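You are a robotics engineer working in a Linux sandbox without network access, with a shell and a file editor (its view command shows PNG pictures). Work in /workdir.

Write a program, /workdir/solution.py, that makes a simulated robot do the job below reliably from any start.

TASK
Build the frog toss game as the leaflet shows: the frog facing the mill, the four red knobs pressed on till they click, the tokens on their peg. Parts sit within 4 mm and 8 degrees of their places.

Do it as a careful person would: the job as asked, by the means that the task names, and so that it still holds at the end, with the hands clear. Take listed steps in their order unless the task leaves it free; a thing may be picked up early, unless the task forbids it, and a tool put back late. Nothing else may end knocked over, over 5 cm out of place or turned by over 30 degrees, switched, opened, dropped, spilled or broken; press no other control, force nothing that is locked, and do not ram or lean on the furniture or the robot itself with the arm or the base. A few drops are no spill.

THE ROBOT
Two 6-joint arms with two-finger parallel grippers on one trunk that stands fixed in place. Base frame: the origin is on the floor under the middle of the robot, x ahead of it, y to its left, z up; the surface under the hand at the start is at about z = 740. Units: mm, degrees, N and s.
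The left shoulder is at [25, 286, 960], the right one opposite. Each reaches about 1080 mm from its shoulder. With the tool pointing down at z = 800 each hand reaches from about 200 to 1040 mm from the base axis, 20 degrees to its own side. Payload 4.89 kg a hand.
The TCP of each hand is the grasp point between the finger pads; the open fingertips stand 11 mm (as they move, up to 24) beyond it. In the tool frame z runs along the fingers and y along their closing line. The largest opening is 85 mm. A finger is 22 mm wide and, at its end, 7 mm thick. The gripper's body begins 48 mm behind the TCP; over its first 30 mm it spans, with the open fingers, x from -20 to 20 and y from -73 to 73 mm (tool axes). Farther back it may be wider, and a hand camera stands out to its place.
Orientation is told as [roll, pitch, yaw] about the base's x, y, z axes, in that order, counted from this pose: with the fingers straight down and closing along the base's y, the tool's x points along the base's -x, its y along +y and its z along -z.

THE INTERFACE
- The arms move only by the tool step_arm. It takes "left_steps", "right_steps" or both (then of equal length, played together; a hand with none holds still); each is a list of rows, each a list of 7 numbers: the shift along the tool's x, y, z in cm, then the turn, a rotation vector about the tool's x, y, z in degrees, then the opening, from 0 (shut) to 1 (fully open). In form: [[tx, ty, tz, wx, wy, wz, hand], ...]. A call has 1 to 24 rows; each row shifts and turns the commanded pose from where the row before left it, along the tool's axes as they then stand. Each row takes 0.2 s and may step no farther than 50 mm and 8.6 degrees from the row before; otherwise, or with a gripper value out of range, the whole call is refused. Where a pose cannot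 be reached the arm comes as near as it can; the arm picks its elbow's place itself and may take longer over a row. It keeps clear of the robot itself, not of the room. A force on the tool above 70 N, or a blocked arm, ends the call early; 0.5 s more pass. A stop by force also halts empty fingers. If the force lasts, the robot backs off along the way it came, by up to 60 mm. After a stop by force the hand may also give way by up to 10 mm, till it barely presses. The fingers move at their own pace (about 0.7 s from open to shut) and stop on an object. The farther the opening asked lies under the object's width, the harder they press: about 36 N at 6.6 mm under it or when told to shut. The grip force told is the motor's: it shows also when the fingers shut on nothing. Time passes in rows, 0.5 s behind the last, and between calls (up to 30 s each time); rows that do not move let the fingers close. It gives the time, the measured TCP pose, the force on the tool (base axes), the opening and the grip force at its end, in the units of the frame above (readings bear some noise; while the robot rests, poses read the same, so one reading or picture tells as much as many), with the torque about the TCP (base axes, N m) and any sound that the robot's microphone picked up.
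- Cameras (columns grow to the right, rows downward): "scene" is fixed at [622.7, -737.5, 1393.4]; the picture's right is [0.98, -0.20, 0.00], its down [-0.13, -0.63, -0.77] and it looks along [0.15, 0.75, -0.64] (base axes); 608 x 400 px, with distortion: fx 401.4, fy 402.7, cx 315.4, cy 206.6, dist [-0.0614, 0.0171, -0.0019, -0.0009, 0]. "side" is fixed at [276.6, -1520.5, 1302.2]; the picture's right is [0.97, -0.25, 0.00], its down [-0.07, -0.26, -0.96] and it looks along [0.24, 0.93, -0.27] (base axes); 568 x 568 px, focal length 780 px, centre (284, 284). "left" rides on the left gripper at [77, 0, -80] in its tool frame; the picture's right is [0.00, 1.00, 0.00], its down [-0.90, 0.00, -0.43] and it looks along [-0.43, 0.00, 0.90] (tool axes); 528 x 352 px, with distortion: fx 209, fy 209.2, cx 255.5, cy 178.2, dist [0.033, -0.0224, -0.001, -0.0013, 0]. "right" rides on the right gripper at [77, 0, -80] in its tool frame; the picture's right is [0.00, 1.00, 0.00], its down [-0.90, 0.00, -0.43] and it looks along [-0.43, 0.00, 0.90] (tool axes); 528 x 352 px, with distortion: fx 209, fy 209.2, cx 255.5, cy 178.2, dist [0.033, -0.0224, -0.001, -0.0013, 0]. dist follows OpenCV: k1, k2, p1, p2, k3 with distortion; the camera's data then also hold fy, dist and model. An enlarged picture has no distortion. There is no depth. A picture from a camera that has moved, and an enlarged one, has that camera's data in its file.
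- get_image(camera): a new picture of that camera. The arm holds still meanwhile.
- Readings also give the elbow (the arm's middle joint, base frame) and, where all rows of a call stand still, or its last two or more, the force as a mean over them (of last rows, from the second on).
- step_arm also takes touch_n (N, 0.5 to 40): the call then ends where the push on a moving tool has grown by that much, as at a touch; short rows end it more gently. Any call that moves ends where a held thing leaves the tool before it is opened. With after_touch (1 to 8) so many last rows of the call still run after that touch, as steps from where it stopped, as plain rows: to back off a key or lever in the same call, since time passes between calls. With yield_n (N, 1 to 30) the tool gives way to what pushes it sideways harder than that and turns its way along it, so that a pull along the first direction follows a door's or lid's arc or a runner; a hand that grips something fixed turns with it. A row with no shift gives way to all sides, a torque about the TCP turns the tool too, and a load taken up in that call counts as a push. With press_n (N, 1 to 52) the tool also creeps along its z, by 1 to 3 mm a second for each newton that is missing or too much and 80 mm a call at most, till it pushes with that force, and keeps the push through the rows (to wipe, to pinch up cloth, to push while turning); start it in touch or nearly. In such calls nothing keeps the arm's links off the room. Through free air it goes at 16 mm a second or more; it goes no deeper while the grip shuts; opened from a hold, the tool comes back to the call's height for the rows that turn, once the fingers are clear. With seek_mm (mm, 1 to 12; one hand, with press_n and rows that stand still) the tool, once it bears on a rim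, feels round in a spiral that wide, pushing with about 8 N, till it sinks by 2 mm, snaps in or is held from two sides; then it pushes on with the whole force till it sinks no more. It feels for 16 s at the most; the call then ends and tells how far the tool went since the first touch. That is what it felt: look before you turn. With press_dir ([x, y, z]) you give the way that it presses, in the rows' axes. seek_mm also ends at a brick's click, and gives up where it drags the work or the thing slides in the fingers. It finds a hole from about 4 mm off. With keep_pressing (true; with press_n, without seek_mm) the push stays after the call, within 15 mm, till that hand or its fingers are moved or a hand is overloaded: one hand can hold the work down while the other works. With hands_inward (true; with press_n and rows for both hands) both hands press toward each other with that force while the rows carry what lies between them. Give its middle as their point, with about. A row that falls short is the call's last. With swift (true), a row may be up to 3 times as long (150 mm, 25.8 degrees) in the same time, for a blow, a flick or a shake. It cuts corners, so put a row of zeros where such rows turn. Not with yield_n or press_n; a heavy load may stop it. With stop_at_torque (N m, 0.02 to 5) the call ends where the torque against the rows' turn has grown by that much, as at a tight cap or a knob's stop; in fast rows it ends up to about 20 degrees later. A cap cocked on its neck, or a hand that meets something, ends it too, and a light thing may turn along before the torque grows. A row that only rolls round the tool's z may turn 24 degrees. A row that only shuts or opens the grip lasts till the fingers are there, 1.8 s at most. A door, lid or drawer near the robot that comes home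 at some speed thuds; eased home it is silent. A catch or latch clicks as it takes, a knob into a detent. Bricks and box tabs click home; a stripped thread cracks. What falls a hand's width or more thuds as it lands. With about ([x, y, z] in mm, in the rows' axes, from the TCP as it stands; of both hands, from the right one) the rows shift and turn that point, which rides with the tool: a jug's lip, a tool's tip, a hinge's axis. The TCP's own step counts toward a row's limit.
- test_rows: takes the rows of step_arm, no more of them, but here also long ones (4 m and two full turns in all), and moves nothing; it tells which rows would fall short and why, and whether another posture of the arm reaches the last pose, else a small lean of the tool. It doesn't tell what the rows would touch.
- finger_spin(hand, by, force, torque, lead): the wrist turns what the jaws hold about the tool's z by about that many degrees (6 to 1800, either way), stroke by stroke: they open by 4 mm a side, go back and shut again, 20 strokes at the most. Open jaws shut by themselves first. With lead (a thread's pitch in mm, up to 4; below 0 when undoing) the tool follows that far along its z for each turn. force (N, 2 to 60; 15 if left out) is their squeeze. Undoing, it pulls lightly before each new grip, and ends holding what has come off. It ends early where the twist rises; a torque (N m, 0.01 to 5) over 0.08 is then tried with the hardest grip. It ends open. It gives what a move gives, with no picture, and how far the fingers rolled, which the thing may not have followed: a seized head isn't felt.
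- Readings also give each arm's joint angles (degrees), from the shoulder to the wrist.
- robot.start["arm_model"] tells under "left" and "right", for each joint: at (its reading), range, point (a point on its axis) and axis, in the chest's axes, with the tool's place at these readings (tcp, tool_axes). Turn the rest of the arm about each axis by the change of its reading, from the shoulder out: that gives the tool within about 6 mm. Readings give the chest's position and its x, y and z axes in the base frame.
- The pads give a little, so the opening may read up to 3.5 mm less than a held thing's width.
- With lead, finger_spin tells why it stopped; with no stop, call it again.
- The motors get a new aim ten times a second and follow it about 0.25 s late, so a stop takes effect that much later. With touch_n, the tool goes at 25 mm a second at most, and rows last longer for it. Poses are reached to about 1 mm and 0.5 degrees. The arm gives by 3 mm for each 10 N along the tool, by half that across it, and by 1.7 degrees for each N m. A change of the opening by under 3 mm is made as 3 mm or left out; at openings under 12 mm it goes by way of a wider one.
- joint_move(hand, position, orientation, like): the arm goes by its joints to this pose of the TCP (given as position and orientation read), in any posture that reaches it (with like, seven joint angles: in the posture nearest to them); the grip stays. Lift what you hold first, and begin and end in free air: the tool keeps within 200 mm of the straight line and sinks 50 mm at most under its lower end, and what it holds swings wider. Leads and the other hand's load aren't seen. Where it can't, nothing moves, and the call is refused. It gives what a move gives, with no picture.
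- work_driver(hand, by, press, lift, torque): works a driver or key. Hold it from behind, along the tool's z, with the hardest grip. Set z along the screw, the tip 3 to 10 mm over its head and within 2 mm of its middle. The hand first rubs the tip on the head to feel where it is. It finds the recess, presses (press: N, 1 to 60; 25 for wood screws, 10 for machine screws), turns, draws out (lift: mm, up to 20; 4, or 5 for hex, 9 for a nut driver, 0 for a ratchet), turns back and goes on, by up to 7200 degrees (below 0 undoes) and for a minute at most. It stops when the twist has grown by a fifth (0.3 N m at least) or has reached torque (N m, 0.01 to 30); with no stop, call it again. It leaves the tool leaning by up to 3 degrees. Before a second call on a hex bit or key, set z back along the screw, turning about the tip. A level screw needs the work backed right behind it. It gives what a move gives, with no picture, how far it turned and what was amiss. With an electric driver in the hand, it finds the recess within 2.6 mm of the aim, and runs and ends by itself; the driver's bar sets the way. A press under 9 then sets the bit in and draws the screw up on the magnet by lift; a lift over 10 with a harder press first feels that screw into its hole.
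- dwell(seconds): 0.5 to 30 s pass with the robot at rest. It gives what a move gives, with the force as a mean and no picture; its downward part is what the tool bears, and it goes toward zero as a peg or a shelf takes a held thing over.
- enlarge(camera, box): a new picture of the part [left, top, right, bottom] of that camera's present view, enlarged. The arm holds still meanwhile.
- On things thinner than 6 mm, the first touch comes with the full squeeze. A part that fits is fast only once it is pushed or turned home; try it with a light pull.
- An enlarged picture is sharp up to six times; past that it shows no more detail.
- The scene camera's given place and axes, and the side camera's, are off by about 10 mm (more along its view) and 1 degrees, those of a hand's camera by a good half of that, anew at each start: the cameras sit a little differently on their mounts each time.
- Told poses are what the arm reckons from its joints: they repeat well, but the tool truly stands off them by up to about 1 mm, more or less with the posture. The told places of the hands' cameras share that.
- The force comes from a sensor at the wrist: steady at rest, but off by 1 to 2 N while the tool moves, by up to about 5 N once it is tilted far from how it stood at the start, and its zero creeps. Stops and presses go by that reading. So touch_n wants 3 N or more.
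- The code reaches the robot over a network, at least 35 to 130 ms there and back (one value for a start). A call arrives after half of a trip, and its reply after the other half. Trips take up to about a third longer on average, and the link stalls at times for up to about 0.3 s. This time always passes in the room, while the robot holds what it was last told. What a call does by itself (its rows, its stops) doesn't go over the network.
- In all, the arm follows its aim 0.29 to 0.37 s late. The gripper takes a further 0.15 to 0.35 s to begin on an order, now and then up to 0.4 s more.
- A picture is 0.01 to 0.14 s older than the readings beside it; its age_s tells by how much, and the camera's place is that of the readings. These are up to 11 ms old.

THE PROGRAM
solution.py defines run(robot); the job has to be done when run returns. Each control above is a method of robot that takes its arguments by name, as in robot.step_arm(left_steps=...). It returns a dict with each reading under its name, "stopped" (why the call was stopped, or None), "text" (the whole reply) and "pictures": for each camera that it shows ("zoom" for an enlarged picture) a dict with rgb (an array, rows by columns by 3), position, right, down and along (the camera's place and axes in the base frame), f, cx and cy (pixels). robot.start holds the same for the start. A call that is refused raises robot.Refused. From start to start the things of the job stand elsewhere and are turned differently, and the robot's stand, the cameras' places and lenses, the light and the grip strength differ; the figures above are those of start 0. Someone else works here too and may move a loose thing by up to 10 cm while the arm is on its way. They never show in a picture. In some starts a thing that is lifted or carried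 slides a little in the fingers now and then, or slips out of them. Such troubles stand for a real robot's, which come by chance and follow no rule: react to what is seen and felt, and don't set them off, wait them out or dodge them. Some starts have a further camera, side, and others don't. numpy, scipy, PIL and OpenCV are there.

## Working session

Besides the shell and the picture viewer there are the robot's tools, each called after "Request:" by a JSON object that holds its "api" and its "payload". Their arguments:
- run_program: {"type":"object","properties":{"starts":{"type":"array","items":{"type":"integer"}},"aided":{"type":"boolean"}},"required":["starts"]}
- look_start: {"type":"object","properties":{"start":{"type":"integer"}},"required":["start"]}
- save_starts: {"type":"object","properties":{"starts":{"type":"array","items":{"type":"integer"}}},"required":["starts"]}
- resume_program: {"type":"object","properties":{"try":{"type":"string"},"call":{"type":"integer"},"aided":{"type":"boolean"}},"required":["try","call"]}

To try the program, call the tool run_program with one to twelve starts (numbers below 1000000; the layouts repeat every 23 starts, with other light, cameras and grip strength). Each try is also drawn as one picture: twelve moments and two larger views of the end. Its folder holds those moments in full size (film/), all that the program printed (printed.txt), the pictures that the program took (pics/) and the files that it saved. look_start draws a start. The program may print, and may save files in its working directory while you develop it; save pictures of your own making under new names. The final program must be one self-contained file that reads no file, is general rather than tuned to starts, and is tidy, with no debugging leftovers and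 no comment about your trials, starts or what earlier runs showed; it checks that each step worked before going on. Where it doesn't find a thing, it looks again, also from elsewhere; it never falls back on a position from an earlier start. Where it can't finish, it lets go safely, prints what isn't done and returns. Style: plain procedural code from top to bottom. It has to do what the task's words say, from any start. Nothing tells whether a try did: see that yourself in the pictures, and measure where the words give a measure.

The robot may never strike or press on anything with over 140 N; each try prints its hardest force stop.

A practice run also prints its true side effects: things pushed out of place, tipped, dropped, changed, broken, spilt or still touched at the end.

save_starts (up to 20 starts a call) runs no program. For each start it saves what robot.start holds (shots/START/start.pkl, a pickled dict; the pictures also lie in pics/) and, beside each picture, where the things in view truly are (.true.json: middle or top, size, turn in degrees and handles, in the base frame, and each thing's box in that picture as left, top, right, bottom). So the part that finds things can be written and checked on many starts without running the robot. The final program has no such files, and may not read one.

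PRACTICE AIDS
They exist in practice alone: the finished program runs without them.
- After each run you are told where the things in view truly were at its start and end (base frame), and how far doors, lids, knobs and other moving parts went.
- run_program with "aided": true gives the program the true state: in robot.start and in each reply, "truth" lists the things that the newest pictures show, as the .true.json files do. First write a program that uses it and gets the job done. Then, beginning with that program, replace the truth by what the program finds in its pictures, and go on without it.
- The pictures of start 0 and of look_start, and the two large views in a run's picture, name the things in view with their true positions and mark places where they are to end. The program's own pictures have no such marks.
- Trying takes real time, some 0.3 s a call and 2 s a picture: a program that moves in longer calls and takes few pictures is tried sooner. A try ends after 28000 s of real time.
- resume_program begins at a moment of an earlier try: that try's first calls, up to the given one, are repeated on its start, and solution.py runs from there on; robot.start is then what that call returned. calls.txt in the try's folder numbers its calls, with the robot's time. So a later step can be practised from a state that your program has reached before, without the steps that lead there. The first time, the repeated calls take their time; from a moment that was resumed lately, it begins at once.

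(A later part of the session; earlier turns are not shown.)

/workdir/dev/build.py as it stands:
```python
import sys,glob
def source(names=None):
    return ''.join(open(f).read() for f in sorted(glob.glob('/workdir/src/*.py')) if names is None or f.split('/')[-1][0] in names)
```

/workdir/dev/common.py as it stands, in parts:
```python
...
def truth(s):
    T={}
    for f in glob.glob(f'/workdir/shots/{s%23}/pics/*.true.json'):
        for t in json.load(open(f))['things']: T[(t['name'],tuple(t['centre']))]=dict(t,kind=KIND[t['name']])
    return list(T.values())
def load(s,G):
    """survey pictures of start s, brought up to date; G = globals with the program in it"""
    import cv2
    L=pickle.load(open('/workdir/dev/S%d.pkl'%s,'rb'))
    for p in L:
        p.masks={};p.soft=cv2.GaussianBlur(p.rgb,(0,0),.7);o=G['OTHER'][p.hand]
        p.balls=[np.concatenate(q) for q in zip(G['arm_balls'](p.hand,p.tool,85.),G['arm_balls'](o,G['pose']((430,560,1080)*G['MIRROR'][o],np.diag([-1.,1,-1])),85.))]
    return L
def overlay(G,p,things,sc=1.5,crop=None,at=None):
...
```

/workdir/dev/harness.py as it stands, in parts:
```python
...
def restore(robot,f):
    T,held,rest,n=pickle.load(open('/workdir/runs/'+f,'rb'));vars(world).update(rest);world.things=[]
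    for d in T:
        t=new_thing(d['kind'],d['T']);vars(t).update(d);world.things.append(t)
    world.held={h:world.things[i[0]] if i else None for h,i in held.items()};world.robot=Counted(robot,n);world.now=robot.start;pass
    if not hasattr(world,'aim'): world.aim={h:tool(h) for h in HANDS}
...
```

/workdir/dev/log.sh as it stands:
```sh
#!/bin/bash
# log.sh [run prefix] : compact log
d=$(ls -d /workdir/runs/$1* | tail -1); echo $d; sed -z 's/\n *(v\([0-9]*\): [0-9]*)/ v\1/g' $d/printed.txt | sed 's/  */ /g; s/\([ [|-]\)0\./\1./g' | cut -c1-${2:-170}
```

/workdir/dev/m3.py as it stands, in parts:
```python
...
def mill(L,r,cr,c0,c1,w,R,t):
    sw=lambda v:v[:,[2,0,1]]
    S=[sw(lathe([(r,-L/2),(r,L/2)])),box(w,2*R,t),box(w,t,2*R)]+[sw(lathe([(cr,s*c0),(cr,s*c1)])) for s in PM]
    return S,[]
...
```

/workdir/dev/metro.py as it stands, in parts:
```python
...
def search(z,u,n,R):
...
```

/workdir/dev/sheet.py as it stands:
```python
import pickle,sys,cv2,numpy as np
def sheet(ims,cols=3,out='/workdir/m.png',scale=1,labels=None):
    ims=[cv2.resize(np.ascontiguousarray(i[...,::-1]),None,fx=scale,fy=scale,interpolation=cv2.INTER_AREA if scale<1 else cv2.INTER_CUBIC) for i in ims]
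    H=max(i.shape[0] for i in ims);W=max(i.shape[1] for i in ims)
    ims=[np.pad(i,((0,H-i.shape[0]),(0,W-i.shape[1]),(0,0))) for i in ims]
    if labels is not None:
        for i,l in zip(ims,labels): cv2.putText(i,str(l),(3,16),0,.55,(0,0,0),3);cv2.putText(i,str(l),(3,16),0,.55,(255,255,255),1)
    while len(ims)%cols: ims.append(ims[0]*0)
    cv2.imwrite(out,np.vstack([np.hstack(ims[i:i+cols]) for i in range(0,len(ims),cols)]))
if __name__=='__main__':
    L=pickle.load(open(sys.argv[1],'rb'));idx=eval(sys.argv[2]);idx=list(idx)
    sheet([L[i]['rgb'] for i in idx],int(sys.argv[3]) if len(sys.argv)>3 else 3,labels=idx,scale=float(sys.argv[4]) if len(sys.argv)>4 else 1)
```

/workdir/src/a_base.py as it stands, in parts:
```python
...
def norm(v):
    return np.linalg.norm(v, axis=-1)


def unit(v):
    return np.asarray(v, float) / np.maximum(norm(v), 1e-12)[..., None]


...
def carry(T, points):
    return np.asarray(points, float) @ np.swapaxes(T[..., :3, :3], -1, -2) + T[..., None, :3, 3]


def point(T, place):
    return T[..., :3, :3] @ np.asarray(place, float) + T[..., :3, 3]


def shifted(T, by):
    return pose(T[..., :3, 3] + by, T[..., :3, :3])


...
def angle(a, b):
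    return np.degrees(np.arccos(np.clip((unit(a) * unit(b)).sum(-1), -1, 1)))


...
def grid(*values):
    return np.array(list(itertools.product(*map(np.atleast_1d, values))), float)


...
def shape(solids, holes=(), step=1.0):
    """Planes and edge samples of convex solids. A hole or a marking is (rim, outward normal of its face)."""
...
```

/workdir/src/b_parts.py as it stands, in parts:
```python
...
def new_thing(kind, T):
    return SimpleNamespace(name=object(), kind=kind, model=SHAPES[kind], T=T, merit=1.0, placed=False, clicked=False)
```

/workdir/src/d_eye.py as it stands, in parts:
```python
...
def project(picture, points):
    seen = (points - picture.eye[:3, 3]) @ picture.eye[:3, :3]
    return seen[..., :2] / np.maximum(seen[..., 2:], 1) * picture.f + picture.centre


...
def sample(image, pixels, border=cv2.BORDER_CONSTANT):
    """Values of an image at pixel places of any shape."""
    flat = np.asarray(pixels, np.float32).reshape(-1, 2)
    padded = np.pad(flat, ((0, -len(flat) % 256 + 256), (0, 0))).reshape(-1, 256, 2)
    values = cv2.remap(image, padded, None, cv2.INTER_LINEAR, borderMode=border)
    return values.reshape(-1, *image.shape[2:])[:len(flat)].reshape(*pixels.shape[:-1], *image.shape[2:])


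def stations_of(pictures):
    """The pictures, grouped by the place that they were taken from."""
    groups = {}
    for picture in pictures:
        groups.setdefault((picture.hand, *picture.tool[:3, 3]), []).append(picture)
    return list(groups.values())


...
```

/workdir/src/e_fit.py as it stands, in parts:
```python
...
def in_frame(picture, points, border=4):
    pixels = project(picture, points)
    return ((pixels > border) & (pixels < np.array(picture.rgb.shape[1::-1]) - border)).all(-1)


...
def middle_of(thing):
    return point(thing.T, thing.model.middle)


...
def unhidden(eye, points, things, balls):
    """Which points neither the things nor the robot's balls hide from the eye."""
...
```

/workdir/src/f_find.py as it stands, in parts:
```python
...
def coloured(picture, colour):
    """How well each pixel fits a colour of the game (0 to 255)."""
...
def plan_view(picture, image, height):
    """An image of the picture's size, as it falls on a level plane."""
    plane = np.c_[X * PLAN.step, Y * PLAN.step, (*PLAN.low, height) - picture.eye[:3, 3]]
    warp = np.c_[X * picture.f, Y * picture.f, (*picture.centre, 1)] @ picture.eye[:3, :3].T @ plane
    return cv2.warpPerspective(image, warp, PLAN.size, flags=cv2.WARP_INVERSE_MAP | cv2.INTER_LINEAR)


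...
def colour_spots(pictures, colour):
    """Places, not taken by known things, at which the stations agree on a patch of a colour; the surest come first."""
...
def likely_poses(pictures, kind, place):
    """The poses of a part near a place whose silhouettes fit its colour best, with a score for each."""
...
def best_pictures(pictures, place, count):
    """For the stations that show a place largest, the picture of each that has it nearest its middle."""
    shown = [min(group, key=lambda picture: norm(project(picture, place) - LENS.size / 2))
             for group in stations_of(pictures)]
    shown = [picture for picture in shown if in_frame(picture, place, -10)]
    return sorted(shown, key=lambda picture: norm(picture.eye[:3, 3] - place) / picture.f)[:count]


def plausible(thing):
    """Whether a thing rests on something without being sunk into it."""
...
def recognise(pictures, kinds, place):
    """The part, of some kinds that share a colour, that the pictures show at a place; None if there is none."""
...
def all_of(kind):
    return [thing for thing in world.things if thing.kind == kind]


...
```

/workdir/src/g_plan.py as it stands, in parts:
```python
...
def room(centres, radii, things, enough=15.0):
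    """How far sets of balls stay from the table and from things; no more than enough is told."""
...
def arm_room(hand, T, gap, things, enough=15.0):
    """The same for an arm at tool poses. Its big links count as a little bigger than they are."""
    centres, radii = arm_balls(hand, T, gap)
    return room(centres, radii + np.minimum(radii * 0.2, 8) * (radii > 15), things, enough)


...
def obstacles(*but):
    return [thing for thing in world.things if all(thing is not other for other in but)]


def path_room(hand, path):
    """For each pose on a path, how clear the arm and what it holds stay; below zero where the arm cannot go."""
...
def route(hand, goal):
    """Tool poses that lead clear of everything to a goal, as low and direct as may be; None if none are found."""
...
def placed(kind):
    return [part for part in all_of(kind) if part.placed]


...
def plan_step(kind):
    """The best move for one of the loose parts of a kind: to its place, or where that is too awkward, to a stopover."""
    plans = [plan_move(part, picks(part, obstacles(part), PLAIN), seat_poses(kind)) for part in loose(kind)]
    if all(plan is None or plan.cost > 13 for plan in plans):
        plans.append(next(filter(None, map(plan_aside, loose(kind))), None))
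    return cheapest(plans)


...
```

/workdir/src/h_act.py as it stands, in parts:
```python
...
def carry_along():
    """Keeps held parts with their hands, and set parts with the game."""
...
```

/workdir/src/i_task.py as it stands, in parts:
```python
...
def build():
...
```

```bash
cd /workdir/dev; cat common.py | head -60; cat > off.py <<'E'
"""offline helper: restore a checkpoint without a robot"""
import sys,glob;sys.path.insert(0,'/workdir/dev')
from common import *
import build;exec(build.source());exec(open('/workdir/dev/harness.py').read())
def setpose(h,T,gap=None):
    world.now[h+'_position']=T[:3,3].copy();world.now[h+'_orientation']=Rotation.from_matrix(T[:3,:3]*(-1,1,-1)).as_euler('xyz',degrees=True)
    if gap is not None: world.now[h+'_finger_gap']=gap
    world.aim[h]=T
def ck(f):
    R=SimpleNamespace(start={'time_s':0.,'left_finger_gap':85.,'right_finger_gap':85.},Refused=Exception)
    restore(R,f)
    for h in HANDS: setpose(h,world.aim[h],world.opening[h])
E
cat > q2.py <<'E'
exec(open('/workdir/dev/off.py').read())
ck('021_start66/ck1186.pkl')
p=plan_step('bridge');print(p.hand,p.cost,p.target[:3,3],[t.seat[:3,3] for t in placed('bridge')])
h=p.hand;part=p.part;setpose(OTHER[h],PARKED[OTHER[h]]);setpose(h,shifted(p.source@p.grip,Z*45),p.width);part.grip=inv(p.grip);world.held[h]=part;carry_along()
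goal=shifted(p.target,Z*25)@p.grip
path=shifted(goal,np.outer(np.arange(0,60,4),Z))
print(path_room(h,path)); print(arm_room(h,path,p.width,obstacles(part)));print(room(carry(path@part.grip,part.model.dots),3.,obstacles(part)))
print(route(h,goal) is not None)
E
OMP_NUM_THREADS=1 python q2.py
```

```text
import sys,time,pickle,glob,json; sys.path.insert(0,'/workdir/dev')
import numpy as np
from sheet import sheet
np.set_printoptions(suppress=True,precision=2,linewidth=170)
KIND={'green game cabinet':'cabinet','long divider':'long divider','short divider':'short divider','cream game deck':'deck','green back board':'back board','brass frog':'frog','black mill post':'post','blue bridge':'bridge','red paddle mill':'mill','brass token':'token','red corner knob':'knob'}
def truth(s):
    T={}
    for f in glob.glob(f'/workdir/shots/{s%23}/pics/*.true.json'):
        for t in json.load(open(f))['things']: T[(t['name'],tuple(t['centre']))]=dict(t,kind=KIND[t['name']])
    return list(T.values())
def load(s,G):
    """survey pictures of start s, brought up to date; G = globals with the program in it"""
    import cv2
    L=pickle.load(open('/workdir/dev/S%d.pkl'%s,'rb'))
    for p in L:
        p.masks={};p.soft=cv2.GaussianBlur(p.rgb,(0,0),.7);o=G['OTHER'][p.hand]
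        p.balls=[np.concatenate(q) for q in zip(G['arm_balls'](p.hand,p.tool,85.),G['arm_balls'](o,G['pose']((430,560,1080)*G['MIRROR'][o],np.diag([-1.,1,-1])),85.))]
    return L
def overlay(G,p,things,sc=1.5,crop=None,at=None):
    import cv2
    im=cv2.resize(p.rgb,None,fx=sc,fy=sc,interpolation=cv2.INTER_CUBIC)
    for t in things:
        for u in (G['project'](p,G['outline'](t,p)[0])+.5)*sc-.5: cv2.circle(im,(int(u[0]*16),int(u[1]*16)),9,(0,255,255),-1,cv2.LINE_AA,4)
    if crop:
        u=((G['project'](p,G['middle_of'](things[0]) if at is None else at)+.5)*sc).astype(int);x=max(0,u[0]-crop//2);y=max(0,u[1]-crop//2);im=im[y:y+crop,x:x+crop]
    return im
left 1.3320071819224655 [896.18 170.08 791.18] [array([80., -6.,  1.])]
[ 5.02  5.02  5.02  5.03  5.03  6.19  6.19  7.5  10.   14.   15.   15.   15.   15.   15.  ]
[15. 15. 15. 15. 15. 15. 15. 15. 15. 15. 15. 15. 15. 15. 15.]
[ 5.02  5.02  5.02  5.03  5.03  6.19  6.19  7.5  10.   14.   15.   15.   15.   15.   15.  ]
False
```

```bash
cd /workdir/dev; cat sheet.py; cat >> off.py <<'E'
def look(run,n):
    P,W,idx,label=pickle.load(open(glob.glob('/workdir/runs/%s*/v%03d.pkl'%(run,n))[0],'rb'))
    world.things=[]
    for d in W:
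        t=new_thing(d['kind'],d['T']);vars(t).update(d);world.things.append(t)
    pics=[]
    for d in P:
        p=SimpleNamespace(**d);p.rgb=np.ascontiguousarray(cv2.imdecode(p.rgb,1)[...,::-1]);p.soft=cv2.GaussianBlur(p.rgb,(0,0),.7);p.masks={};pics.append(p)
    return pics,[world.things[i] for i in idx],label
def plan_picture(pics,height=TABLE+8,sc=3):
    acc=np.median([np.where((m:=np.max([plan_view(p,np.ones(p.rgb.shape[:2],np.uint8),height) for p in g],0))[...,None]>0,np.max([plan_view(p,p.rgb,height) for p in g],0),np.nan) for g in stations_of(pics)][:1],0)
    return acc
def crops(pics,at,n=6,size=200,things=()):
    out=[]
    for p in best_pictures(pics,np.array(at,float),n):
        im=overlay(globals(),p,list(things),1.);u=project(p,np.array(at,float)).astype(int)+size
        out.append(np.pad(im,((size,size),(size,size),(0,0)))[u[1]-size//2:u[1]+size//2,u[0]-size//2:u[0]+size//2])
    return out
E
cat > q3.py <<'E'
exec(open('/workdir/dev/off.py').read())
ims=[]
for run,kind,at in (('021_start66','knob',(737,-244,764)),('021_start63','post',(911,202,745))):
    pics,_,_=look(run,1)
    sp=colour_spots(pics,COLOURS[kind]);d=norm(sp-at);print(run,len(sp),np.flatnonzero(d<20),sp[d<20]); print(sp[:20].round().tolist())
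    for place in sp[d<20][:2]:
        print([round(float(s),2) for s,_ in likely_poses(pics,kind,place)]);t=recognise(pics,[kind],place);print(t and (middle_of(t),t.merit))
    ims+=crops(pics,at)
pics,_,_=look('021_start65',1);print(colour_spots(pics,'red')[:20].round().tolist());print([(t['name'],t['centre']) for t in truth(65) if 'knob' in t['name']])
sheet(ims,6)
E
OMP_NUM_THREADS=1 python q3.py
```

```text
import pickle,sys,cv2,numpy as np
def sheet(ims,cols=3,out='/workdir/m.png',scale=1,labels=None):
    ims=[cv2.resize(np.ascontiguousarray(i[...,::-1]),None,fx=scale,fy=scale,interpolation=cv2.INTER_AREA if scale<1 else cv2.INTER_CUBIC) for i in ims]
    H=max(i.shape[0] for i in ims);W=max(i.shape[1] for i in ims)
    ims=[np.pad(i,((0,H-i.shape[0]),(0,W-i.shape[1]),(0,0))) for i in ims]
    if labels is not None:
        for i,l in zip(ims,labels): cv2.putText(i,str(l),(3,16),0,.55,(0,0,0),3);cv2.putText(i,str(l),(3,16),0,.55,(255,255,255),1)
    while len(ims)%cols: ims.append(ims[0]*0)
    cv2.imwrite(out,np.vstack([np.hstack(ims[i:i+cols]) for i in range(0,len(ims),cols)]))
if __name__=='__main__':
    L=pickle.load(open(sys.argv[1],'rb'));idx=eval(sys.argv[2]);idx=list(idx)
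    sheet([L[i]['rgb'] for i in idx],int(sys.argv[3]) if len(sys.argv)>3 else 3,labels=idx,scale=float(sys.argv[4]) if len(sys.argv)>4 else 1)
021_start66 702 [0] [[ 742. -246.  757.]]
[[742.0, -246.0, 757.0], [1126.0, 51.0, 793.0], [769.0, -324.0, 763.0], [766.0, 552.0, 757.0], [667.0, 516.0, 757.0], [1099.0, 153.0, 787.0], [667.0, -315.0, 763.0], [1075.0, -549.0, 811.0], [970.0, 738.0, 805.0], [979.0, 753.0, 799.0], [1036.0, -519.0, 823.0], [1054.0, -534.0, 811.0], [946.0, -462.0, 823.0], [1027.0, -516.0, 817.0], [1111.0, -576.0, 781.0], [670.0, -522.0, 817.0], [673.0, -480.0, 841.0], [667.0, -513.0, 847.0], [607.0, -147.0, 799.0], [685.0, -501.0, 829.0]]
[1.15, 1.11, 1.11, 1.1, 1.08]
(array([ 737.7 , -246.03,  764.36]), np.float64(1.4896914106511543))
021_start63 33 [ 7 12 24] [[904. 201. 745.]
 [904. 186. 745.]
 [901. 204. 757.]]
[[778.0, -291.0, 751.0], [778.0, -288.0, 751.0], [778.0, -285.0, 751.0], [919.0, -72.0, 775.0], [589.0, 51.0, 745.0], [742.0, 276.0, 757.0], [748.0, 99.0, 751.0], [904.0, 201.0, 745.0], [949.0, 318.0, 823.0], [652.0, 276.0, 757.0], [640.0, 63.0, 745.0], [646.0, 261.0, 769.0], [904.0, 186.0, 745.0], [595.0, 63.0, 751.0], [901.0, 141.0, 751.0], [661.0, 108.0, 757.0], [742.0, 273.0, 769.0], [901.0, 222.0, 757.0], [913.0, 18.0, 745.0], [589.0, 39.0, 751.0]]
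[-0.07, -0.08, -0.08, -0.09, -0.09]
None
[-0.11, -0.12, -0.12, -0.13, -0.13]
None
[[736.0, -159.0, 757.0], [832.0, -186.0, 775.0], [1012.0, 234.0, 793.0], [667.0, -234.0, 763.0], [658.0, -219.0, 763.0], [631.0, -450.0, 757.0], [688.0, -408.0, 847.0], [463.0, -294.0, 829.0], [598.0, -534.0, 769.0], [643.0, -492.0, 781.0], [673.0, -543.0, 751.0], [643.0, -447.0, 757.0], [838.0, -519.0, 763.0], [937.0, -456.0, 781.0], [700.0, -417.0, 835.0], [793.0, -483.0, 793.0], [694.0, -483.0, 793.0], [820.0, -414.0, 799.0], [637.0, -549.0, 745.0], [616.0, -522.0, 781.0]]
[('red corner knob', [672.0, -145.0, 765.0]), ('red corner knob', [735.0, -156.0, 765.0])]
```

View /workdir/m.png

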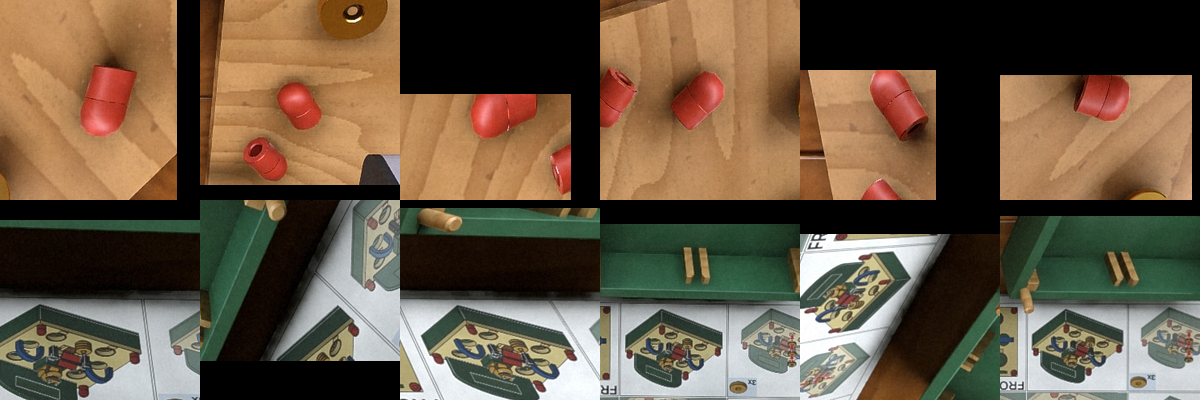

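View /workdir/runs/021_start65/film.png

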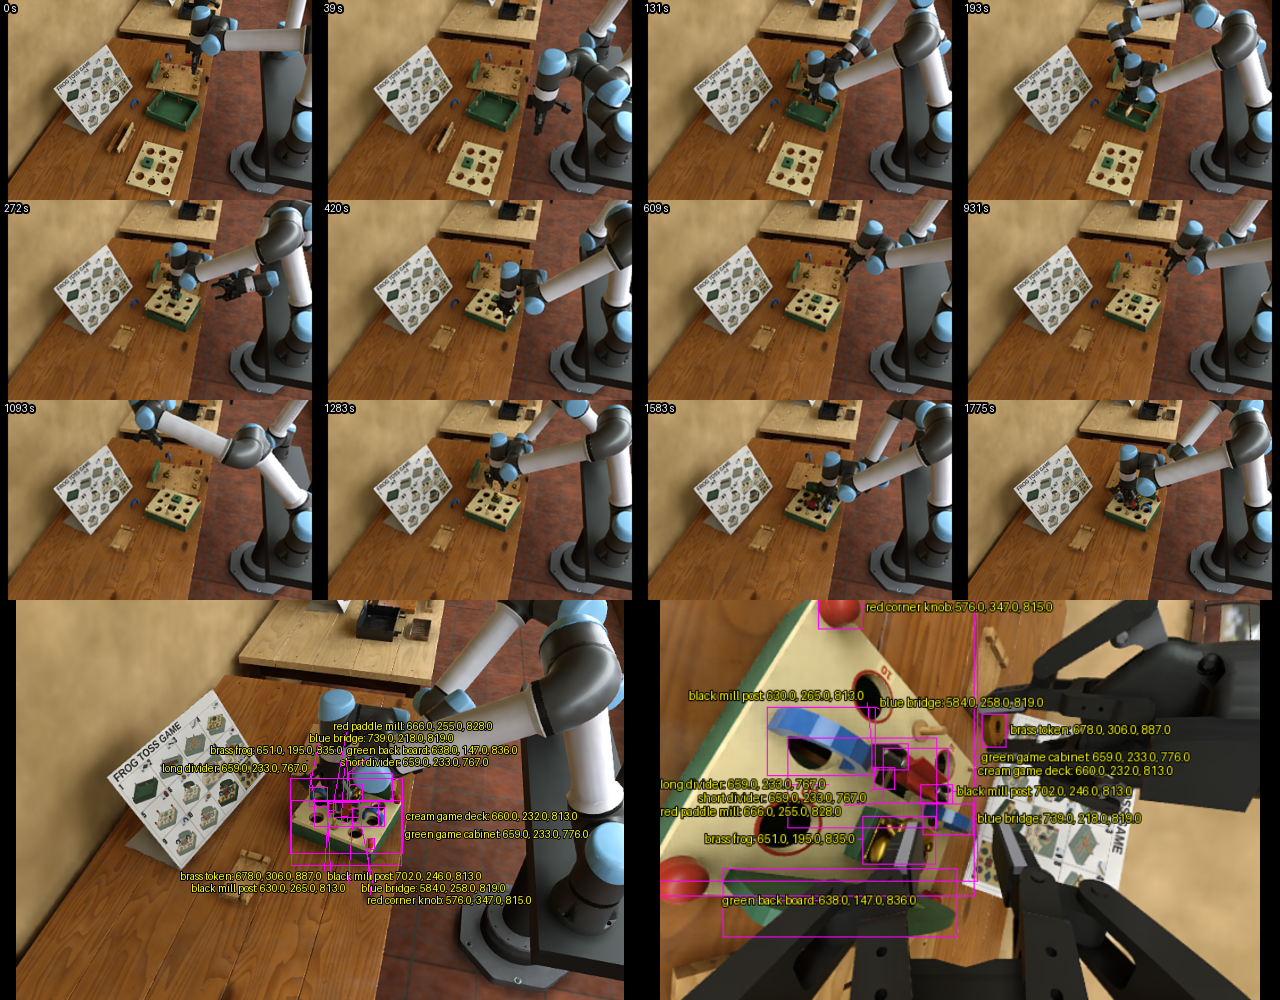

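```bash
cd /workdir/dev; python - <<'E'
from common import *
for t in truth(63): print(t['name'],t['centre'],t.get('tilt'),t.get('yaw'))
E
cd ..; dev/log.sh 021_start63 150 | awk '$1>615 && $1<1090' | grep -v "knob\|pressed"| head -50
```

```text
green game cabinet [740.0, 188.0, 776.0] 0 -2.0
long divider [850.0, 550.0, 767.0] 0 -79.0
short divider [807.0, 541.0, 767.0] 0 -79.0
cream game deck [635.0, 525.0, 763.0] 0 3.0
green back board [835.0, -105.0, 790.0] 0 -90.0
brass frog [980.0, -151.0, 767.0] 0 -42.0
black mill post [779.0, -277.0, 748.0] 90 -4.0
blue bridge [536.0, 82.0, 768.0] 0 68.0
black mill post [919.0, -72.0, 762.0] 0 68.0
blue bridge [609.0, 59.0, 747.0] 90 1.0
red paddle mill [512.0, -197.0, 754.0] 0 85.0
brass token [573.0, -30.0, 769.0] 0 -90.0
brass token [573.0, -105.0, 769.0] 0 -90.0
brass token [573.0, -180.0, 769.0] 0 -90.0
red corner knob [513.0, 37.0, 753.0] 0 122.0
red corner knob [615.0, -300.0, 749.0] 88 -4.0
 617 PLAN post right seat cost 1.8 width 16 tilts 15 15 [919. -72. 761.]
 627 hover post right found .93 [ .80 -1.33 .08 |-.15 .27 .63] open 40.0 v42
 633 shut gap 15.9 of 16.0 [-.37 -.59 -.15 |-.22 .20 -.18] [-.3, .0, .9]
 651 look [.78 .88] 1 part [-.72 -.20 -1.07 |-.40 .01 -.41] base [ .58 .16 .00 |-.00 .00 -.02] v43
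 652 look [.76 .87] 1 part [ .02 -.22 -.24 | .12 .08 .15] base [ .16 -.34 .00 |-.00 .00 -.04] v44
 654 look [.75 .89] 1 part [ .09 -.10 -.06 | .32 -.10 .20] base [-.02 .07 .00 |-.00 .00 .01] v45
 660 lined [-.05 -.00 .46 |-.05 -.07 .08] foot .06
 663 entry 0 False [ .15 .10 -5.34 |-.05 -.07 .08] [.4, .2, .3]
 665 down False [ .02 .07 .57 | .04 -.17 .11] [-.2, .3, 3.6]
 665 look [.75 .88] 1 part [-.23 -.05 .14 | .02 -.12 .03] base [-.09 -.01 .00 |-.00 .00 -.00] v46
 665 foot [.2 .4]
 668 SET post .85 [-.06 .11 -.05 | .53 -.40 .65] [.4 . ] v47
 754 stock [('post', [911.0, 202.0, 745.0], 90, .93)] missing [] v48
 754 TROUBLE the post lies where no hand can take it
 790 stock [('post', [909.0, 228.0, 751.0], 92, .86)] missing [] v49
 790 TROUBLE the post lies where no hand can take it
 826 stock [('post', [687.0, 257.0, 794.0], 53, .86)] missing [] v50
 826 TROUBLE the post lies where no hand can take it
 874 stock [] missing ['post'] v51
 956 stock [('post', [906.0, 225.0, 758.0], 97, .8)] missing [] v52
 956 PLAN post left aside to [ 683. -270. 748.] t90 cost 16.9 width 44 tilts 11 15 [906. 225. 758.]
 989 hover post left found .79 [-.20 .05 .07 | .21 1.21 -.19] open 56.0 v53
 995 shut gap .0 of 44.0 [-.51 -.38 .41 | .02 -.09 -.15] [.0, .0, -.7]
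 998 TROUBLE the post could not be gripped
 1030 stock [('post', [709.0, 213.0, 812.0], 1, 1.17)] missing [] v54
 1030 PLAN post left aside to [570. 150. 740.] t0 cost 8.5 width 12 tilts 1 0 [709. 213. 812.]
 1054 hover post left found .92 [-.05 .03 .03 |-.05 .31 -.37] open 36.0 v55
 1060 shut gap 11.8 of 12.0 [ .27 -.25 .36 | .05 .09 -.17] [-.6, -1.2, .1]
 1069 put down [ .24 .19 -.84 | .10 -.00 -.20]
 1084 PLAN bridge left seat cost 1.3 width 14 tilts 0 0 [536. 82. 768.]
```

```bash
cd /workdir/dev; cat > q3.py <<'E'
exec(open('/workdir/dev/off.py').read())
ims=[]
for run,kind,at in (('021_start63','post',(779,-277,748)),):
    pics,_,_=look(run,1)
    sp=colour_spots(pics,COLOURS[kind]);d=norm(sp-at);print(run,len(sp),np.flatnonzero(d<20),sp[d<20])
    for place in sp[d<20][:2]:
        G=likely_poses(pics,kind,place)
        for s,T in G:
            t=new_thing(kind,T);m=middle_of(t)
            for reach in (3.5,2): f=fit([t],[LOOSE],best_pictures(pics,middle_of(t),7),reach)[0]
            print('%.2f'%s,m,angle(T[:3,2],Z).round(),'%.2f'%f,middle_of(t),plausible(t))
    ims+=crops(pics,at)
    for p in pics: p.rgb=np.dstack([coloured(p,'black')]*3)
    ims+=crops(pics,at)
sheet(ims,6)
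E
OMP_NUM_THREADS=1 python q3.py
```

```text
021_start63 33 [0 1 2] [[ 778. -291.  751.]
 [ 778. -288.  751.]
 [ 778. -285.  751.]]
1.07 [ 779.58 -276.95  747.58] 90.0 0.76 [ 780.29 -277.73  745.09] False
0.95 [ 779.74 -276.95  745.85] 90.0 0.40 [ 779.78 -276.91  746.64] True
0.95 [ 779.96 -276.97  747.58] 90.0 0.49 [ 780.47 -277.21  746.37] True
0.95 [ 779.78 -279.81  747.58] 90.0 0.50 [ 779.53 -278.52  746.22] True
0.89 [ 778.   -276.95  749.42] 97.0 0.75 [ 780.29 -277.73  745.1 ] False
1.04 [ 779.58 -276.47  748.42] 90.0 0.76 [ 780.29 -277.73  745.1 ] False
0.99 [ 779.74 -278.16  746.69] 90.0 0.44 [ 778.56 -277.33  747.67] True
0.97 [ 778.27 -276.5   748.42] 90.0 0.75 [ 780.25 -277.72  745.22] False
0.95 [ 779.78 -279.34  748.42] 90.0 0.50 [ 779.53 -278.54  746.2 ] True
0.89 [ 780.02 -278.19  746.72] 91.0 0.40 [ 779.55 -277.86  747.41] True
```

View /workdir/m.png

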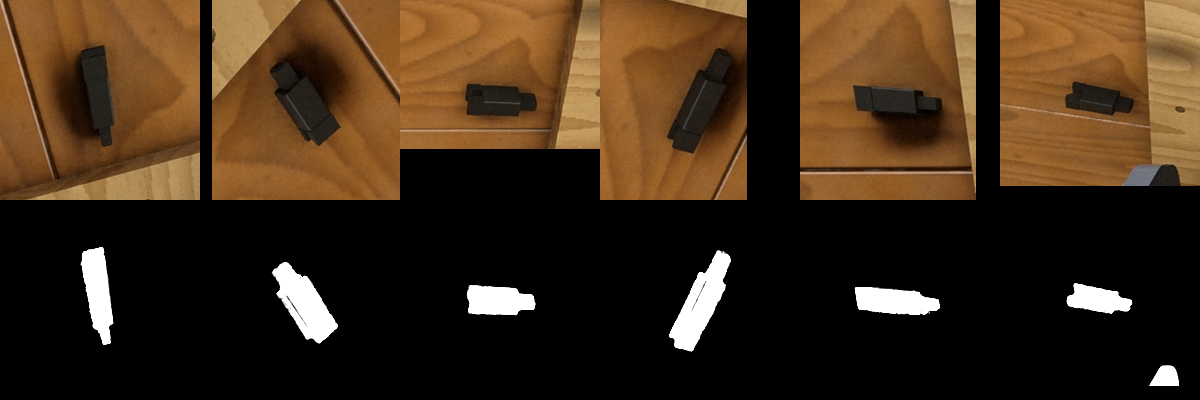

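```bash
cd /workdir/dev; cat > q4.py <<'E'
exec(open('/workdir/dev/off.py').read())
for s in (60,61,63,64,65,66,67,68,69):
    P,W,idx,label=pickle.load(open('/workdir/runs/021_start%d/v001.pkl'%s,'rb'));TR=truth(s);out=[]
    for d in W:
        c=[q for q in TR if q['kind']==d['kind']]
        if not c: continue
        m=point(d['T'],SHAPES[d['kind']].middle);q=min(c,key=lambda q:norm(m-q['centre']));e=m-q['centre']
        if norm(e)>2.2 and not(d['kind']=='knob' and norm(e)>15): out.append('%s%s@%s'%(d['kind'],e.round(1),m[:2].round()))
    print(s,out)
E
OMP_NUM_THREADS=1 python q4.py; cat /workdir/runs/021_start64/calls.txt | awk '{print $4}' | sort | uniq -c; ls /workdir/runs/021_start64/pics | wc -l
```

```text
60 ['knob[ 0.9 -3.1 -0.7]@[ 797. -460.]', 'knob[ 1.1 -3.4 -0.9]@[ 850. -368.]']
61 []
63 ['mill[-1.3  0.2 -2. ]@[ 511. -197.]']
64 []
65 []
66 ['mill[ 1.8 -1.  -2.5]@[ 767. -343.]']
67 []
68 []
69 []
    531 enlarge
    385 step_arm
1070
```

```bash
cd /workdir/dev; cp -r ../src ../bak/src_c; cat > q5.py <<'E'
exec(open('/workdir/dev/off.py').read())
ims=[]
for s in (60,61,63,64,65,66,67,68,69):
    pics,_,_=look('021_start%d'%s,1)
    def col(thing,local,normal):
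        P=carry(thing.T,local) if thing else local;n=thing.T[:3,:3]@normal if thing else normal;V=[]
        for p in pics:
            k=in_frame(p,P)&(unit(p.eye[:3,3]-P)@n>.2)
            if k.any():
                Q=P[k];Q=Q[unhidden(p.eye[:3,3],Q+n,world.things,p.balls)]
                if len(Q): V.append(np.log(sample(p.soft,project(p,Q))+3.))
        V=np.vstack(V);u,v,l=V[:,0]-V[:,1],V[:,2]-V[:,1],V.max(1)
        return ' '.join('%.2f..%.2f'%tuple(np.percentile(x,(10,90))) for x in(u,v,l))
    D=all_of('long divider')[0]
    print(s,'table',col(None,grid(np.arange(600,950,25),np.arange(0,450,25),TABLE),Z),'|tray',col(all_of('tray')[0],grid((-90,-30,30,90),(-30,-100,-200),16),Z),'|div',col(D,grid(np.arange(-100,101,10),3,(20,30)),Y),'/',col(D,grid(np.arange(-100,101,10)+5,0,38),Z),'|deck',col(all_of('deck')[0],grid((-90,-30,30,90),(-40,15,80),12),Z))
    if s in(60,63):
        B=all_of('back board')[0];ims+=crops(pics,middle_of(B),3,330)+crops(pics,middle_of(D),1,330)
sheet(ims,4)
E
OMP_NUM_THREADS=1 python q5.py
```

```text
Traceback (most recent call last):
  File "/workdir/dev/q5.py", line 15, in <module>
    print(s,'table',col(None,grid(np.arange(600,950,25),np.arange(0,450,25),TABLE),Z),'|tray',col(all_of('tray')[0],grid((-90,-30,30,90),(-30,-100,-200),16),Z),'|div',col(D,grid(np.arange(-100,101,10),3,(20,30)),Y),'/',col(D,grid(np.arange(-100,101,10)+5,0,38),Z),'|deck',col(all_of('deck')[0],grid((-90,-30,30,90),(-40,15,80),12),Z))
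                                                                                                                                                                       ~~~^^^^^^^^^^^^^^^^^^^^^^^^^^^^^^^^^^^^^^^^^^^^
  File "/workdir/dev/q5.py", line 12, in col
    V=np.vstack(V);u,v,l=V[:,0]-V[:,1],V[:,2]-V[:,1],V.max(1)
ValueError: need at least one array to concatenate
```

View /workdir/m.png

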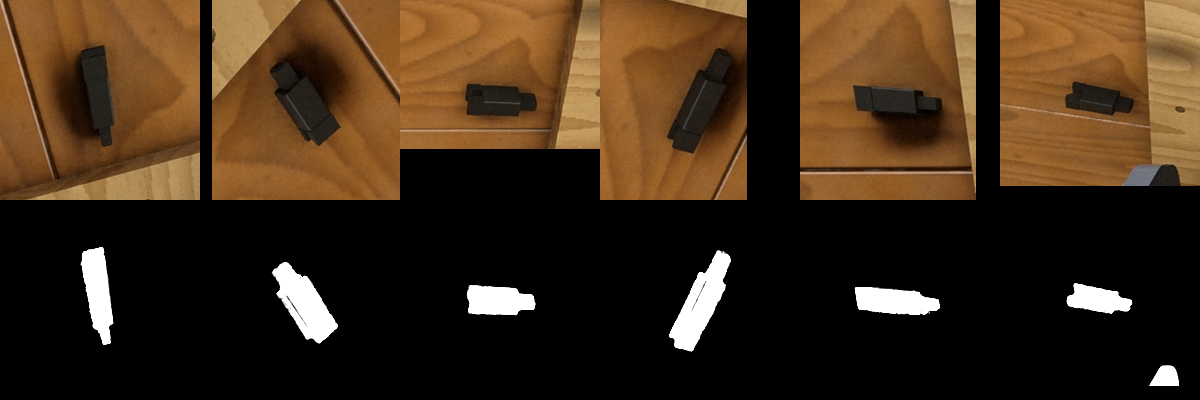

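```bash
cd /workdir/dev; sed -i "s/col(D,grid(np.arange(-100,101,10),3,(20,30)),Y),'\/',//; s/|tray',col(all_of('tray')\[0\],grid((-90,-30,30,90),(-30,-100,-200),16),Z),/|tray',col(all_of('tray')[0],grid((-90,-30,30,90),(-30,-100,-200),16),Z),/" q5.py; OMP_NUM_THREADS=1 python q5.py
```

```text
60 table 0.40..0.59 -0.88..-0.48 4.23..4.91 |tray 0.24..0.31 -0.53..-0.34 4.92..5.23 |div 0.47..0.56 -0.90..-0.74 4.72..4.97 |deck 0.09..0.13 -0.34..-0.25 5.11..5.32
61 table 0.35..0.58 -0.93..-0.42 4.30..5.11 |tray 0.24..0.31 -0.56..-0.41 5.02..5.29 |div 0.45..0.51 -0.92..-0.77 4.91..5.11 |deck 0.08..0.12 -0.31..-0.26 5.30..5.48
63 table 0.35..0.55 -0.92..-0.51 3.65..5.02 |tray 0.20..0.27 -0.56..-0.37 4.89..5.23 |div 0.41..0.47 -0.89..-0.75 4.84..5.04 |deck 0.03..0.05 -0.30..-0.24 5.20..5.44
64 table 0.34..0.52 -0.79..-0.44 4.29..5.06 |tray 0.18..0.29 -0.48..-0.28 4.89..5.23 |div 0.38..0.48 -0.77..-0.64 4.83..5.15 |deck 0.00..0.07 -0.22..-0.16 5.25..5.55
65 table 0.43..0.61 -1.00..-0.65 4.01..4.88 |tray 0.22..0.36 -0.67..-0.41 4.66..5.11 |div 0.46..0.55 -0.98..-0.86 4.72..4.91 |deck 0.07..0.13 -0.41..-0.33 5.17..5.38
66 table 0.34..0.51 -0.82..-0.36 4.68..5.09 |tray 0.21..0.57 -0.52..-0.36 4.92..5.26 |div 0.41..0.53 -0.88..-0.69 4.83..5.04 |deck 0.06..0.13 -0.30..-0.24 5.18..5.38
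67 table 0.36..0.54 -0.90..-0.43 4.67..5.20 |tray 0.25..0.31 -0.56..-0.40 5.13..5.37 |div 0.45..0.54 -0.94..-0.78 4.87..5.16 |deck 0.09..0.12 -0.32..-0.26 5.33..5.51
68 table 0.37..0.51 -0.91..-0.47 4.88..5.25 |tray 0.24..0.32 -0.59..-0.45 5.15..5.38 |div 0.44..0.55 -1.02..-0.82 4.79..5.23 |deck 0.03..0.14 -0.38..-0.29 5.30..5.50
69 table 0.37..0.57 -0.91..-0.46 4.14..4.99 |tray 0.22..0.29 -0.52..-0.32 4.94..5.27 |div 0.43..0.51 -0.86..-0.69 4.74..5.00 |deck 0.06..0.08 -0.28..-0.21 5.09..5.45
```

View /workdir/m.png

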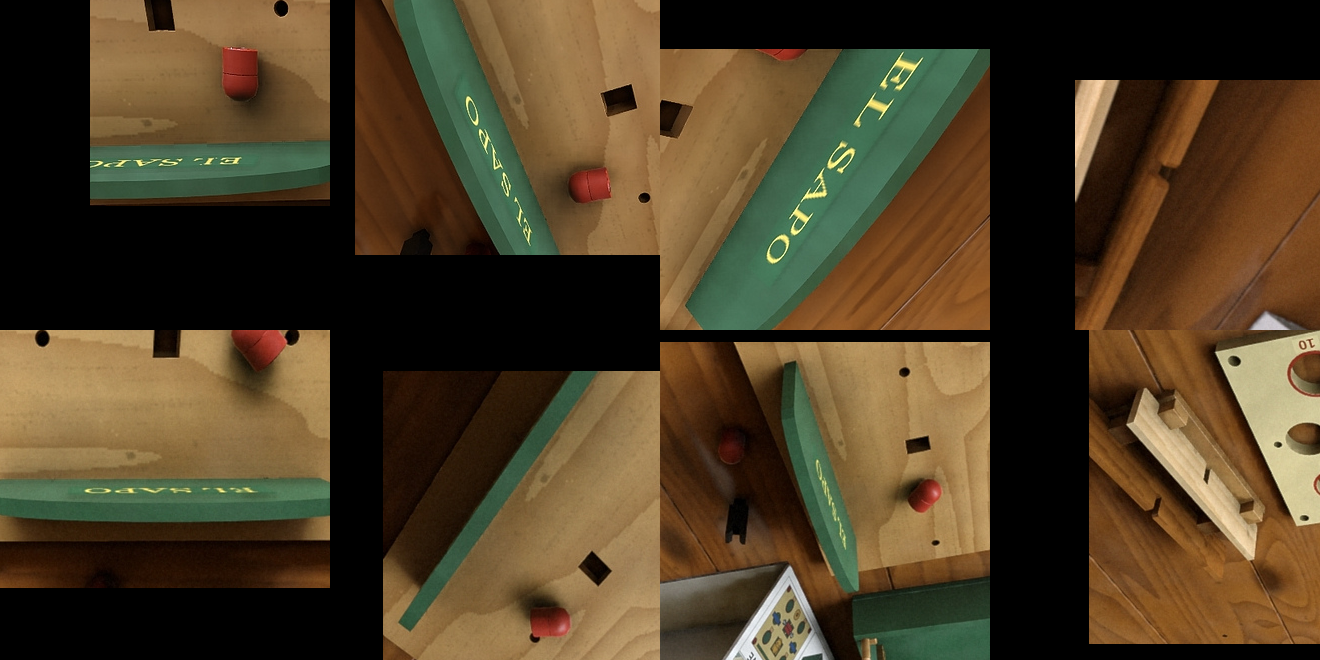

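```bash
cd /workdir; grep -H -B3 -E "lost at|left the tool" runs/0*_start27/printed.txt | sed 's/  */ /g' | cut -c1-200 | head -50
```

```text
runs/016_start27/printed.txt- ~~~~~~^^^^^^^^^^^^^^^^^^^^^^^^^^^^^^^^^^^
runs/016_start27/printed.txt- File "<string>", line 1312, in set_in
runs/016_start27/printed.txt- File "<string>", line 1159, in travel
runs/016_start27/printed.txt:<run_path>.Trouble: the left arm was stopped: stopped in row 7 (left hand): the held thing left the tool; the commanded pose is now the measured one
--
runs/020_start27/printed.txt- ~~~~~~^^^^^^^^^^^^^^^^^^^^^^^^^^^^^^^^^^^
runs/020_start27/printed.txt- File "<string>", line 1376, in set_in
runs/020_start27/printed.txt- File "<string>", line 1174, in travel
runs/020_start27/printed.txt:<run_path>.Trouble: the right arm was stopped: stopped in row 11 (right hand): the held thing left the tool; the commanded pose is now the measured one
```

```bash
cd /workdir; for r in 016 020; do dev/log.sh ${r}_start27 130 | grep -v "^ *File\|\^\^" | tail -14 | head -9; done; for r in runs/01[3-9]_start27 runs/020_start27; do echo $r; grep -h "look" $r/printed.txt | sed 's/  */ /g' | awk -F'[][]' '{split($4,a," "); if (a[1]^2+a[3]^2>4) print substr($0,1,110)}'; done
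```

```text
 272 pressed 20 [ .43 .41 -.58 | .00 .00 -.30] [-3.9, -3.2, 19.2] right joints allow a turn about the tool's z of: [140.0, -200.0]
 274 pressed 35 [ .33 .61 -.58 | .10 -.20 -.30] [-7.1, -5.5, 33.4] right joints allow a turn about the tool's z of: [140.0, -200.0
 276 pressed 50 [ .43 .81 -.78 | .10 -.40 -.30] [-10.8, -7.8, 50.4] right joints allow a turn about the tool's z of: [140.0, -200.
 278 knob [.98 .84] [ 1.01 -.24 .49 | .03 -.10 2.44] v24
--- call 302 knob cpu 8
 278 plan knob left cost 6.6 tilts 42 43
 287 hover knob left found .96 [-2.03 .77 .03 | .74 -.15 .36] open 42.6 v25
 291 down None [-.00 -.05 -.46 | .29 -.16 .09]
 293 shut gap 18.7 [-1.8, 1.1, -2.1]
 SOUND 603 heard: snap
 631 pressed 30 [ 1.43 .53 .46 | .23 -.60 .10] [-4.6, -3.7, 29.4] heard: snap
 633 pressed 50 [ 1.53 .53 .26 | .50 -1.33 .19] [-8.9, -6.2, 49.3] 
 634 up [ 1.53 .33 -24.34 | .01 .22 -.30]
 634 knob [.89 .29] [ 1.06 -.14 1.58 | .04 -.43 .77] v33
--- call 610 frog cpu 13
 634 plan frog right cost 2.4 tilts 0 0
 643 hover frog right found .67 [-.22 .16 -.07 |-.49 -.02 -.88] open 64.6 v34
 648 down False [-.13 .24 -.07 |-.14 .20 -.17]
runs/014_start27
runs/015_start27
runs/016_start27
runs/017_start27
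runs/018_start27
runs/019_start27
 224 look [0.8 0.59] 1 part [ 1.79 -0.04 2.13 | 0.03 -0.24 0.14] base [ 0.05 -0.04 -0.00 | 0.00 -0.00 0.04]
runs/020_start27
```

```bash
cd /workdir; grep -h "SET mill\|PLAN mill" runs/021_start*/printed.txt | sed 's/  */ /g' | cut -c1-120; cat start0/pics/*.true.json 2>/dev/null | head -5; python - <<'E'
import json,glob
d=json.load(open(glob.glob('/workdir/shots/0/pics/*scene.true.json')[0]));print({k:(v if k!='things' else [t for t in v if 'mill' in t['name']]) for k,v in d.items()})
E
ls pics start0/pics
```

```text
 761 PLAN mill right seat cost 1.5 width 27 tilts 0 0 [ 725. -191. 769.]
 802 SET mill 0.77 [ 0.14 -0.39 0.78 |14.80 -0.04 -0.05] [0.4 0.8]
 775 PLAN mill left seat cost 1.5 width 27 tilts 0 0 [734. -80. 769.]
 830 SET mill 0.69 [-0.28 0.45 0.85 |-0.32 -0.23 -0.12] [0.6 1. ]
 1456 PLAN mill left seat cost 1.5 width 27 tilts 0 0 [ 652. -229. 753.]
 1510 SET mill 0.68 [-0.14 0.17 0.86 |-3.77 -0.04 -0.21] [0.3 0.9]
 1046 PLAN mill right seat cost 3.9 width 27 tilts 30 30 [ 767. -342. 752.]
 1104 SET mill 0.67 [-0.08 0.37 0.53 |-14.77 0.13 -0.30] [0.6 0.6]
 845 PLAN mill right seat cost 2.8 width 27 tilts 6 30 [ 743. -361. 760.]
 894 SET mill 0.76 [ 0.05 0.35 0.85 |-1.29 0.05 -0.11] [0.4 0.9]
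 920 PLAN mill left seat cost 2.8 width 27 tilts 15 15 [ 779. -221. 753.]
 968 PLAN mill left seat cost 2.0 width 27 tilts 15 15 [805. -65. 770.]
 1017 SET mill 0.71 [-0.74 0.16 0.71 |-0.02 -0.05 0.54] [0.9 0.7]
 799 PLAN mill right seat cost 1.5 width 27 tilts 0 0 [ 740. -162. 768.]
 840 SET mill 0.41 [-0.03 -0.16 0.48 |-7.75 -0.39 0.71] [0.6 0.7]
{'time_s': 0.0, 'things': [{'name': 'black mill post', 'centre': [897.0, -113.0, 762.0], 'size': [12.0, 16.0, 44.0], 'yaw': 129.0, 'tilt': 0, 'foot_top_z': [740.0, 784.0], 'box': [376, 221, 386, 240]}, {'name': 'black mill post', 'centre': [880.0, -219.0, 762.0], 'size': [12.0, 16.0, 44.0], 'yaw': 96.0, 'tilt': 0, 'foot_top_z': [740.0, 784.0], 'box': [384, 257, 396, 276]}, {'name': 'red paddle mill', 'centre': [740.0, -162.0, 770.0], 'size': [92.0, 28.0, 28.0], 'yaw': -86.0, 'tilt': 0, 'foot_top_z': [756.0, 784.0], 'box': [308, 240, 326, 273]}]}
pics:

start0/pics:
000_left.json
000_left.png
000_right.json
000_right.png
000_scene.json
000_scene.png
000_side.json
000_side.png
```

```bash
cd /workdir; for s in 60 66 69; do dev/log.sh 021_start$s 130 | grep -B9 "SET mill" | grep -v "lined\|entry\|foot"; done; python - <<'E'
import sys;sys.path.insert(0,'/workdir/dev')
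exec(open('/workdir/dev/off.py').read())
ims=[]
for s,n in ((60,None),(66,None),(69,None)):
    import re
    txt=open('/workdir/runs/021_start%d/printed.txt'%s).read();n=int(re.search(r'SET mill.*\n *\(v(\d+)',txt).group(1))
    for k in (n-1,n):
        pics,th,_=look('021_start%d'%s,k);ims+=crops(pics,middle_of(th[0]),2,300,th[:1])
sheet(ims,4)
E
```

```text
 772 hover mill right found .89 [ .37 .60 .12 | .54 -.10 -.03] open 51.2 v57
 778 shut gap 27.3 of 27.2 [ .11 -.04 .13 | .21 .09 -.21] [-.1, .1, .5]
 789 look [.69 .82] 1 part [ .69 .07 -.41 | .38 .61 .18] base [ .55 .01 .00 |-.00 -.00 .06] v58
 791 look [.73 .81] 1 part [ .06 -.01 .12 |-.11 .04 .00] base [-.01 .07 .00 |-.00 .00 .01] v59
 798 down False [-.08 -.15 .74 |-.16 -.03 .02] [-.9, -.7, 3.1]
 798 look [.73 .81] 1 part [-.04 -.04 -.09 |-.13 -.17 -.18] base [-.12 .06 .00 |-.00 -.00 .02] v60
 802 SET mill .77 [ .14 -.39 .78 |14.80 -.04 -.05] [.4 .8] v61
 1060 hover mill right found .60 [-.19 -.79 -.09 |-.07 -.66 .07] open 51.2 v73
 1066 shut gap 27.5 of 27.2 [ .29 .06 .18 |-.08 .01 .17] [-.6, -.1, -.2]
 1083 look [.7 .87] 1 part [ 1.23 .89 -1.88 |-4.35 .34 -2.47] base [ .35 .17 -.00 |-.00 -.00 -.02] v74
 1085 look [.7 .85] 1 part [-.10 .29 .32 | .01 .18 -.04] base [-.14 -.08 .00 |-.00 -.00 -.01] v75
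 1100 down False [ .44 .14 .49 | .17 -.03 -.18] [.0, 1.2, 2.3]
 1100 look [.67 .87] 1 part [-.02 -.06 -.17 |-.14 .08 -.16] base [ .06 -.10 .00 |-.00 -.00 -.01] v76
 1104 SET mill .67 [-.08 .37 .53 |-14.77 .13 -.30] [.6 .6] v77
 808 hover mill right found .86 [ .05 .53 -.06 | .11 -.01 .06] open 51.2 v67
 813 shut gap 27.3 of 27.2 [-.57 .08 -1.06 | .17 .16 -.05] [.0, -.3, -.1]
 827 look [.8 .89] 1 part [ .40 .02 -.79 | .45 .04 -.02] base [ .26 -.13 .00 | .00 .00 -.03] v68
 828 look [.79 .86] 1 part [-.04 .00 -.08 | .19 .02 .05] base [-.01 -.03 .00 | .00 .00 .00] v69
 836 down False [ .22 .55 .83 | .20 -.23 -.13] [-.4, 1.3, 2.8]
 836 look [.74 .85] 1 part [ .16 .02 .05 | .07 .05 -.03] base [-.02 .17 .00 |-.00 .00 -.01] v70
 840 SET mill .41 [-.03 -.16 .48 |-7.75 -.39 .71] [.6 .7] v71
```

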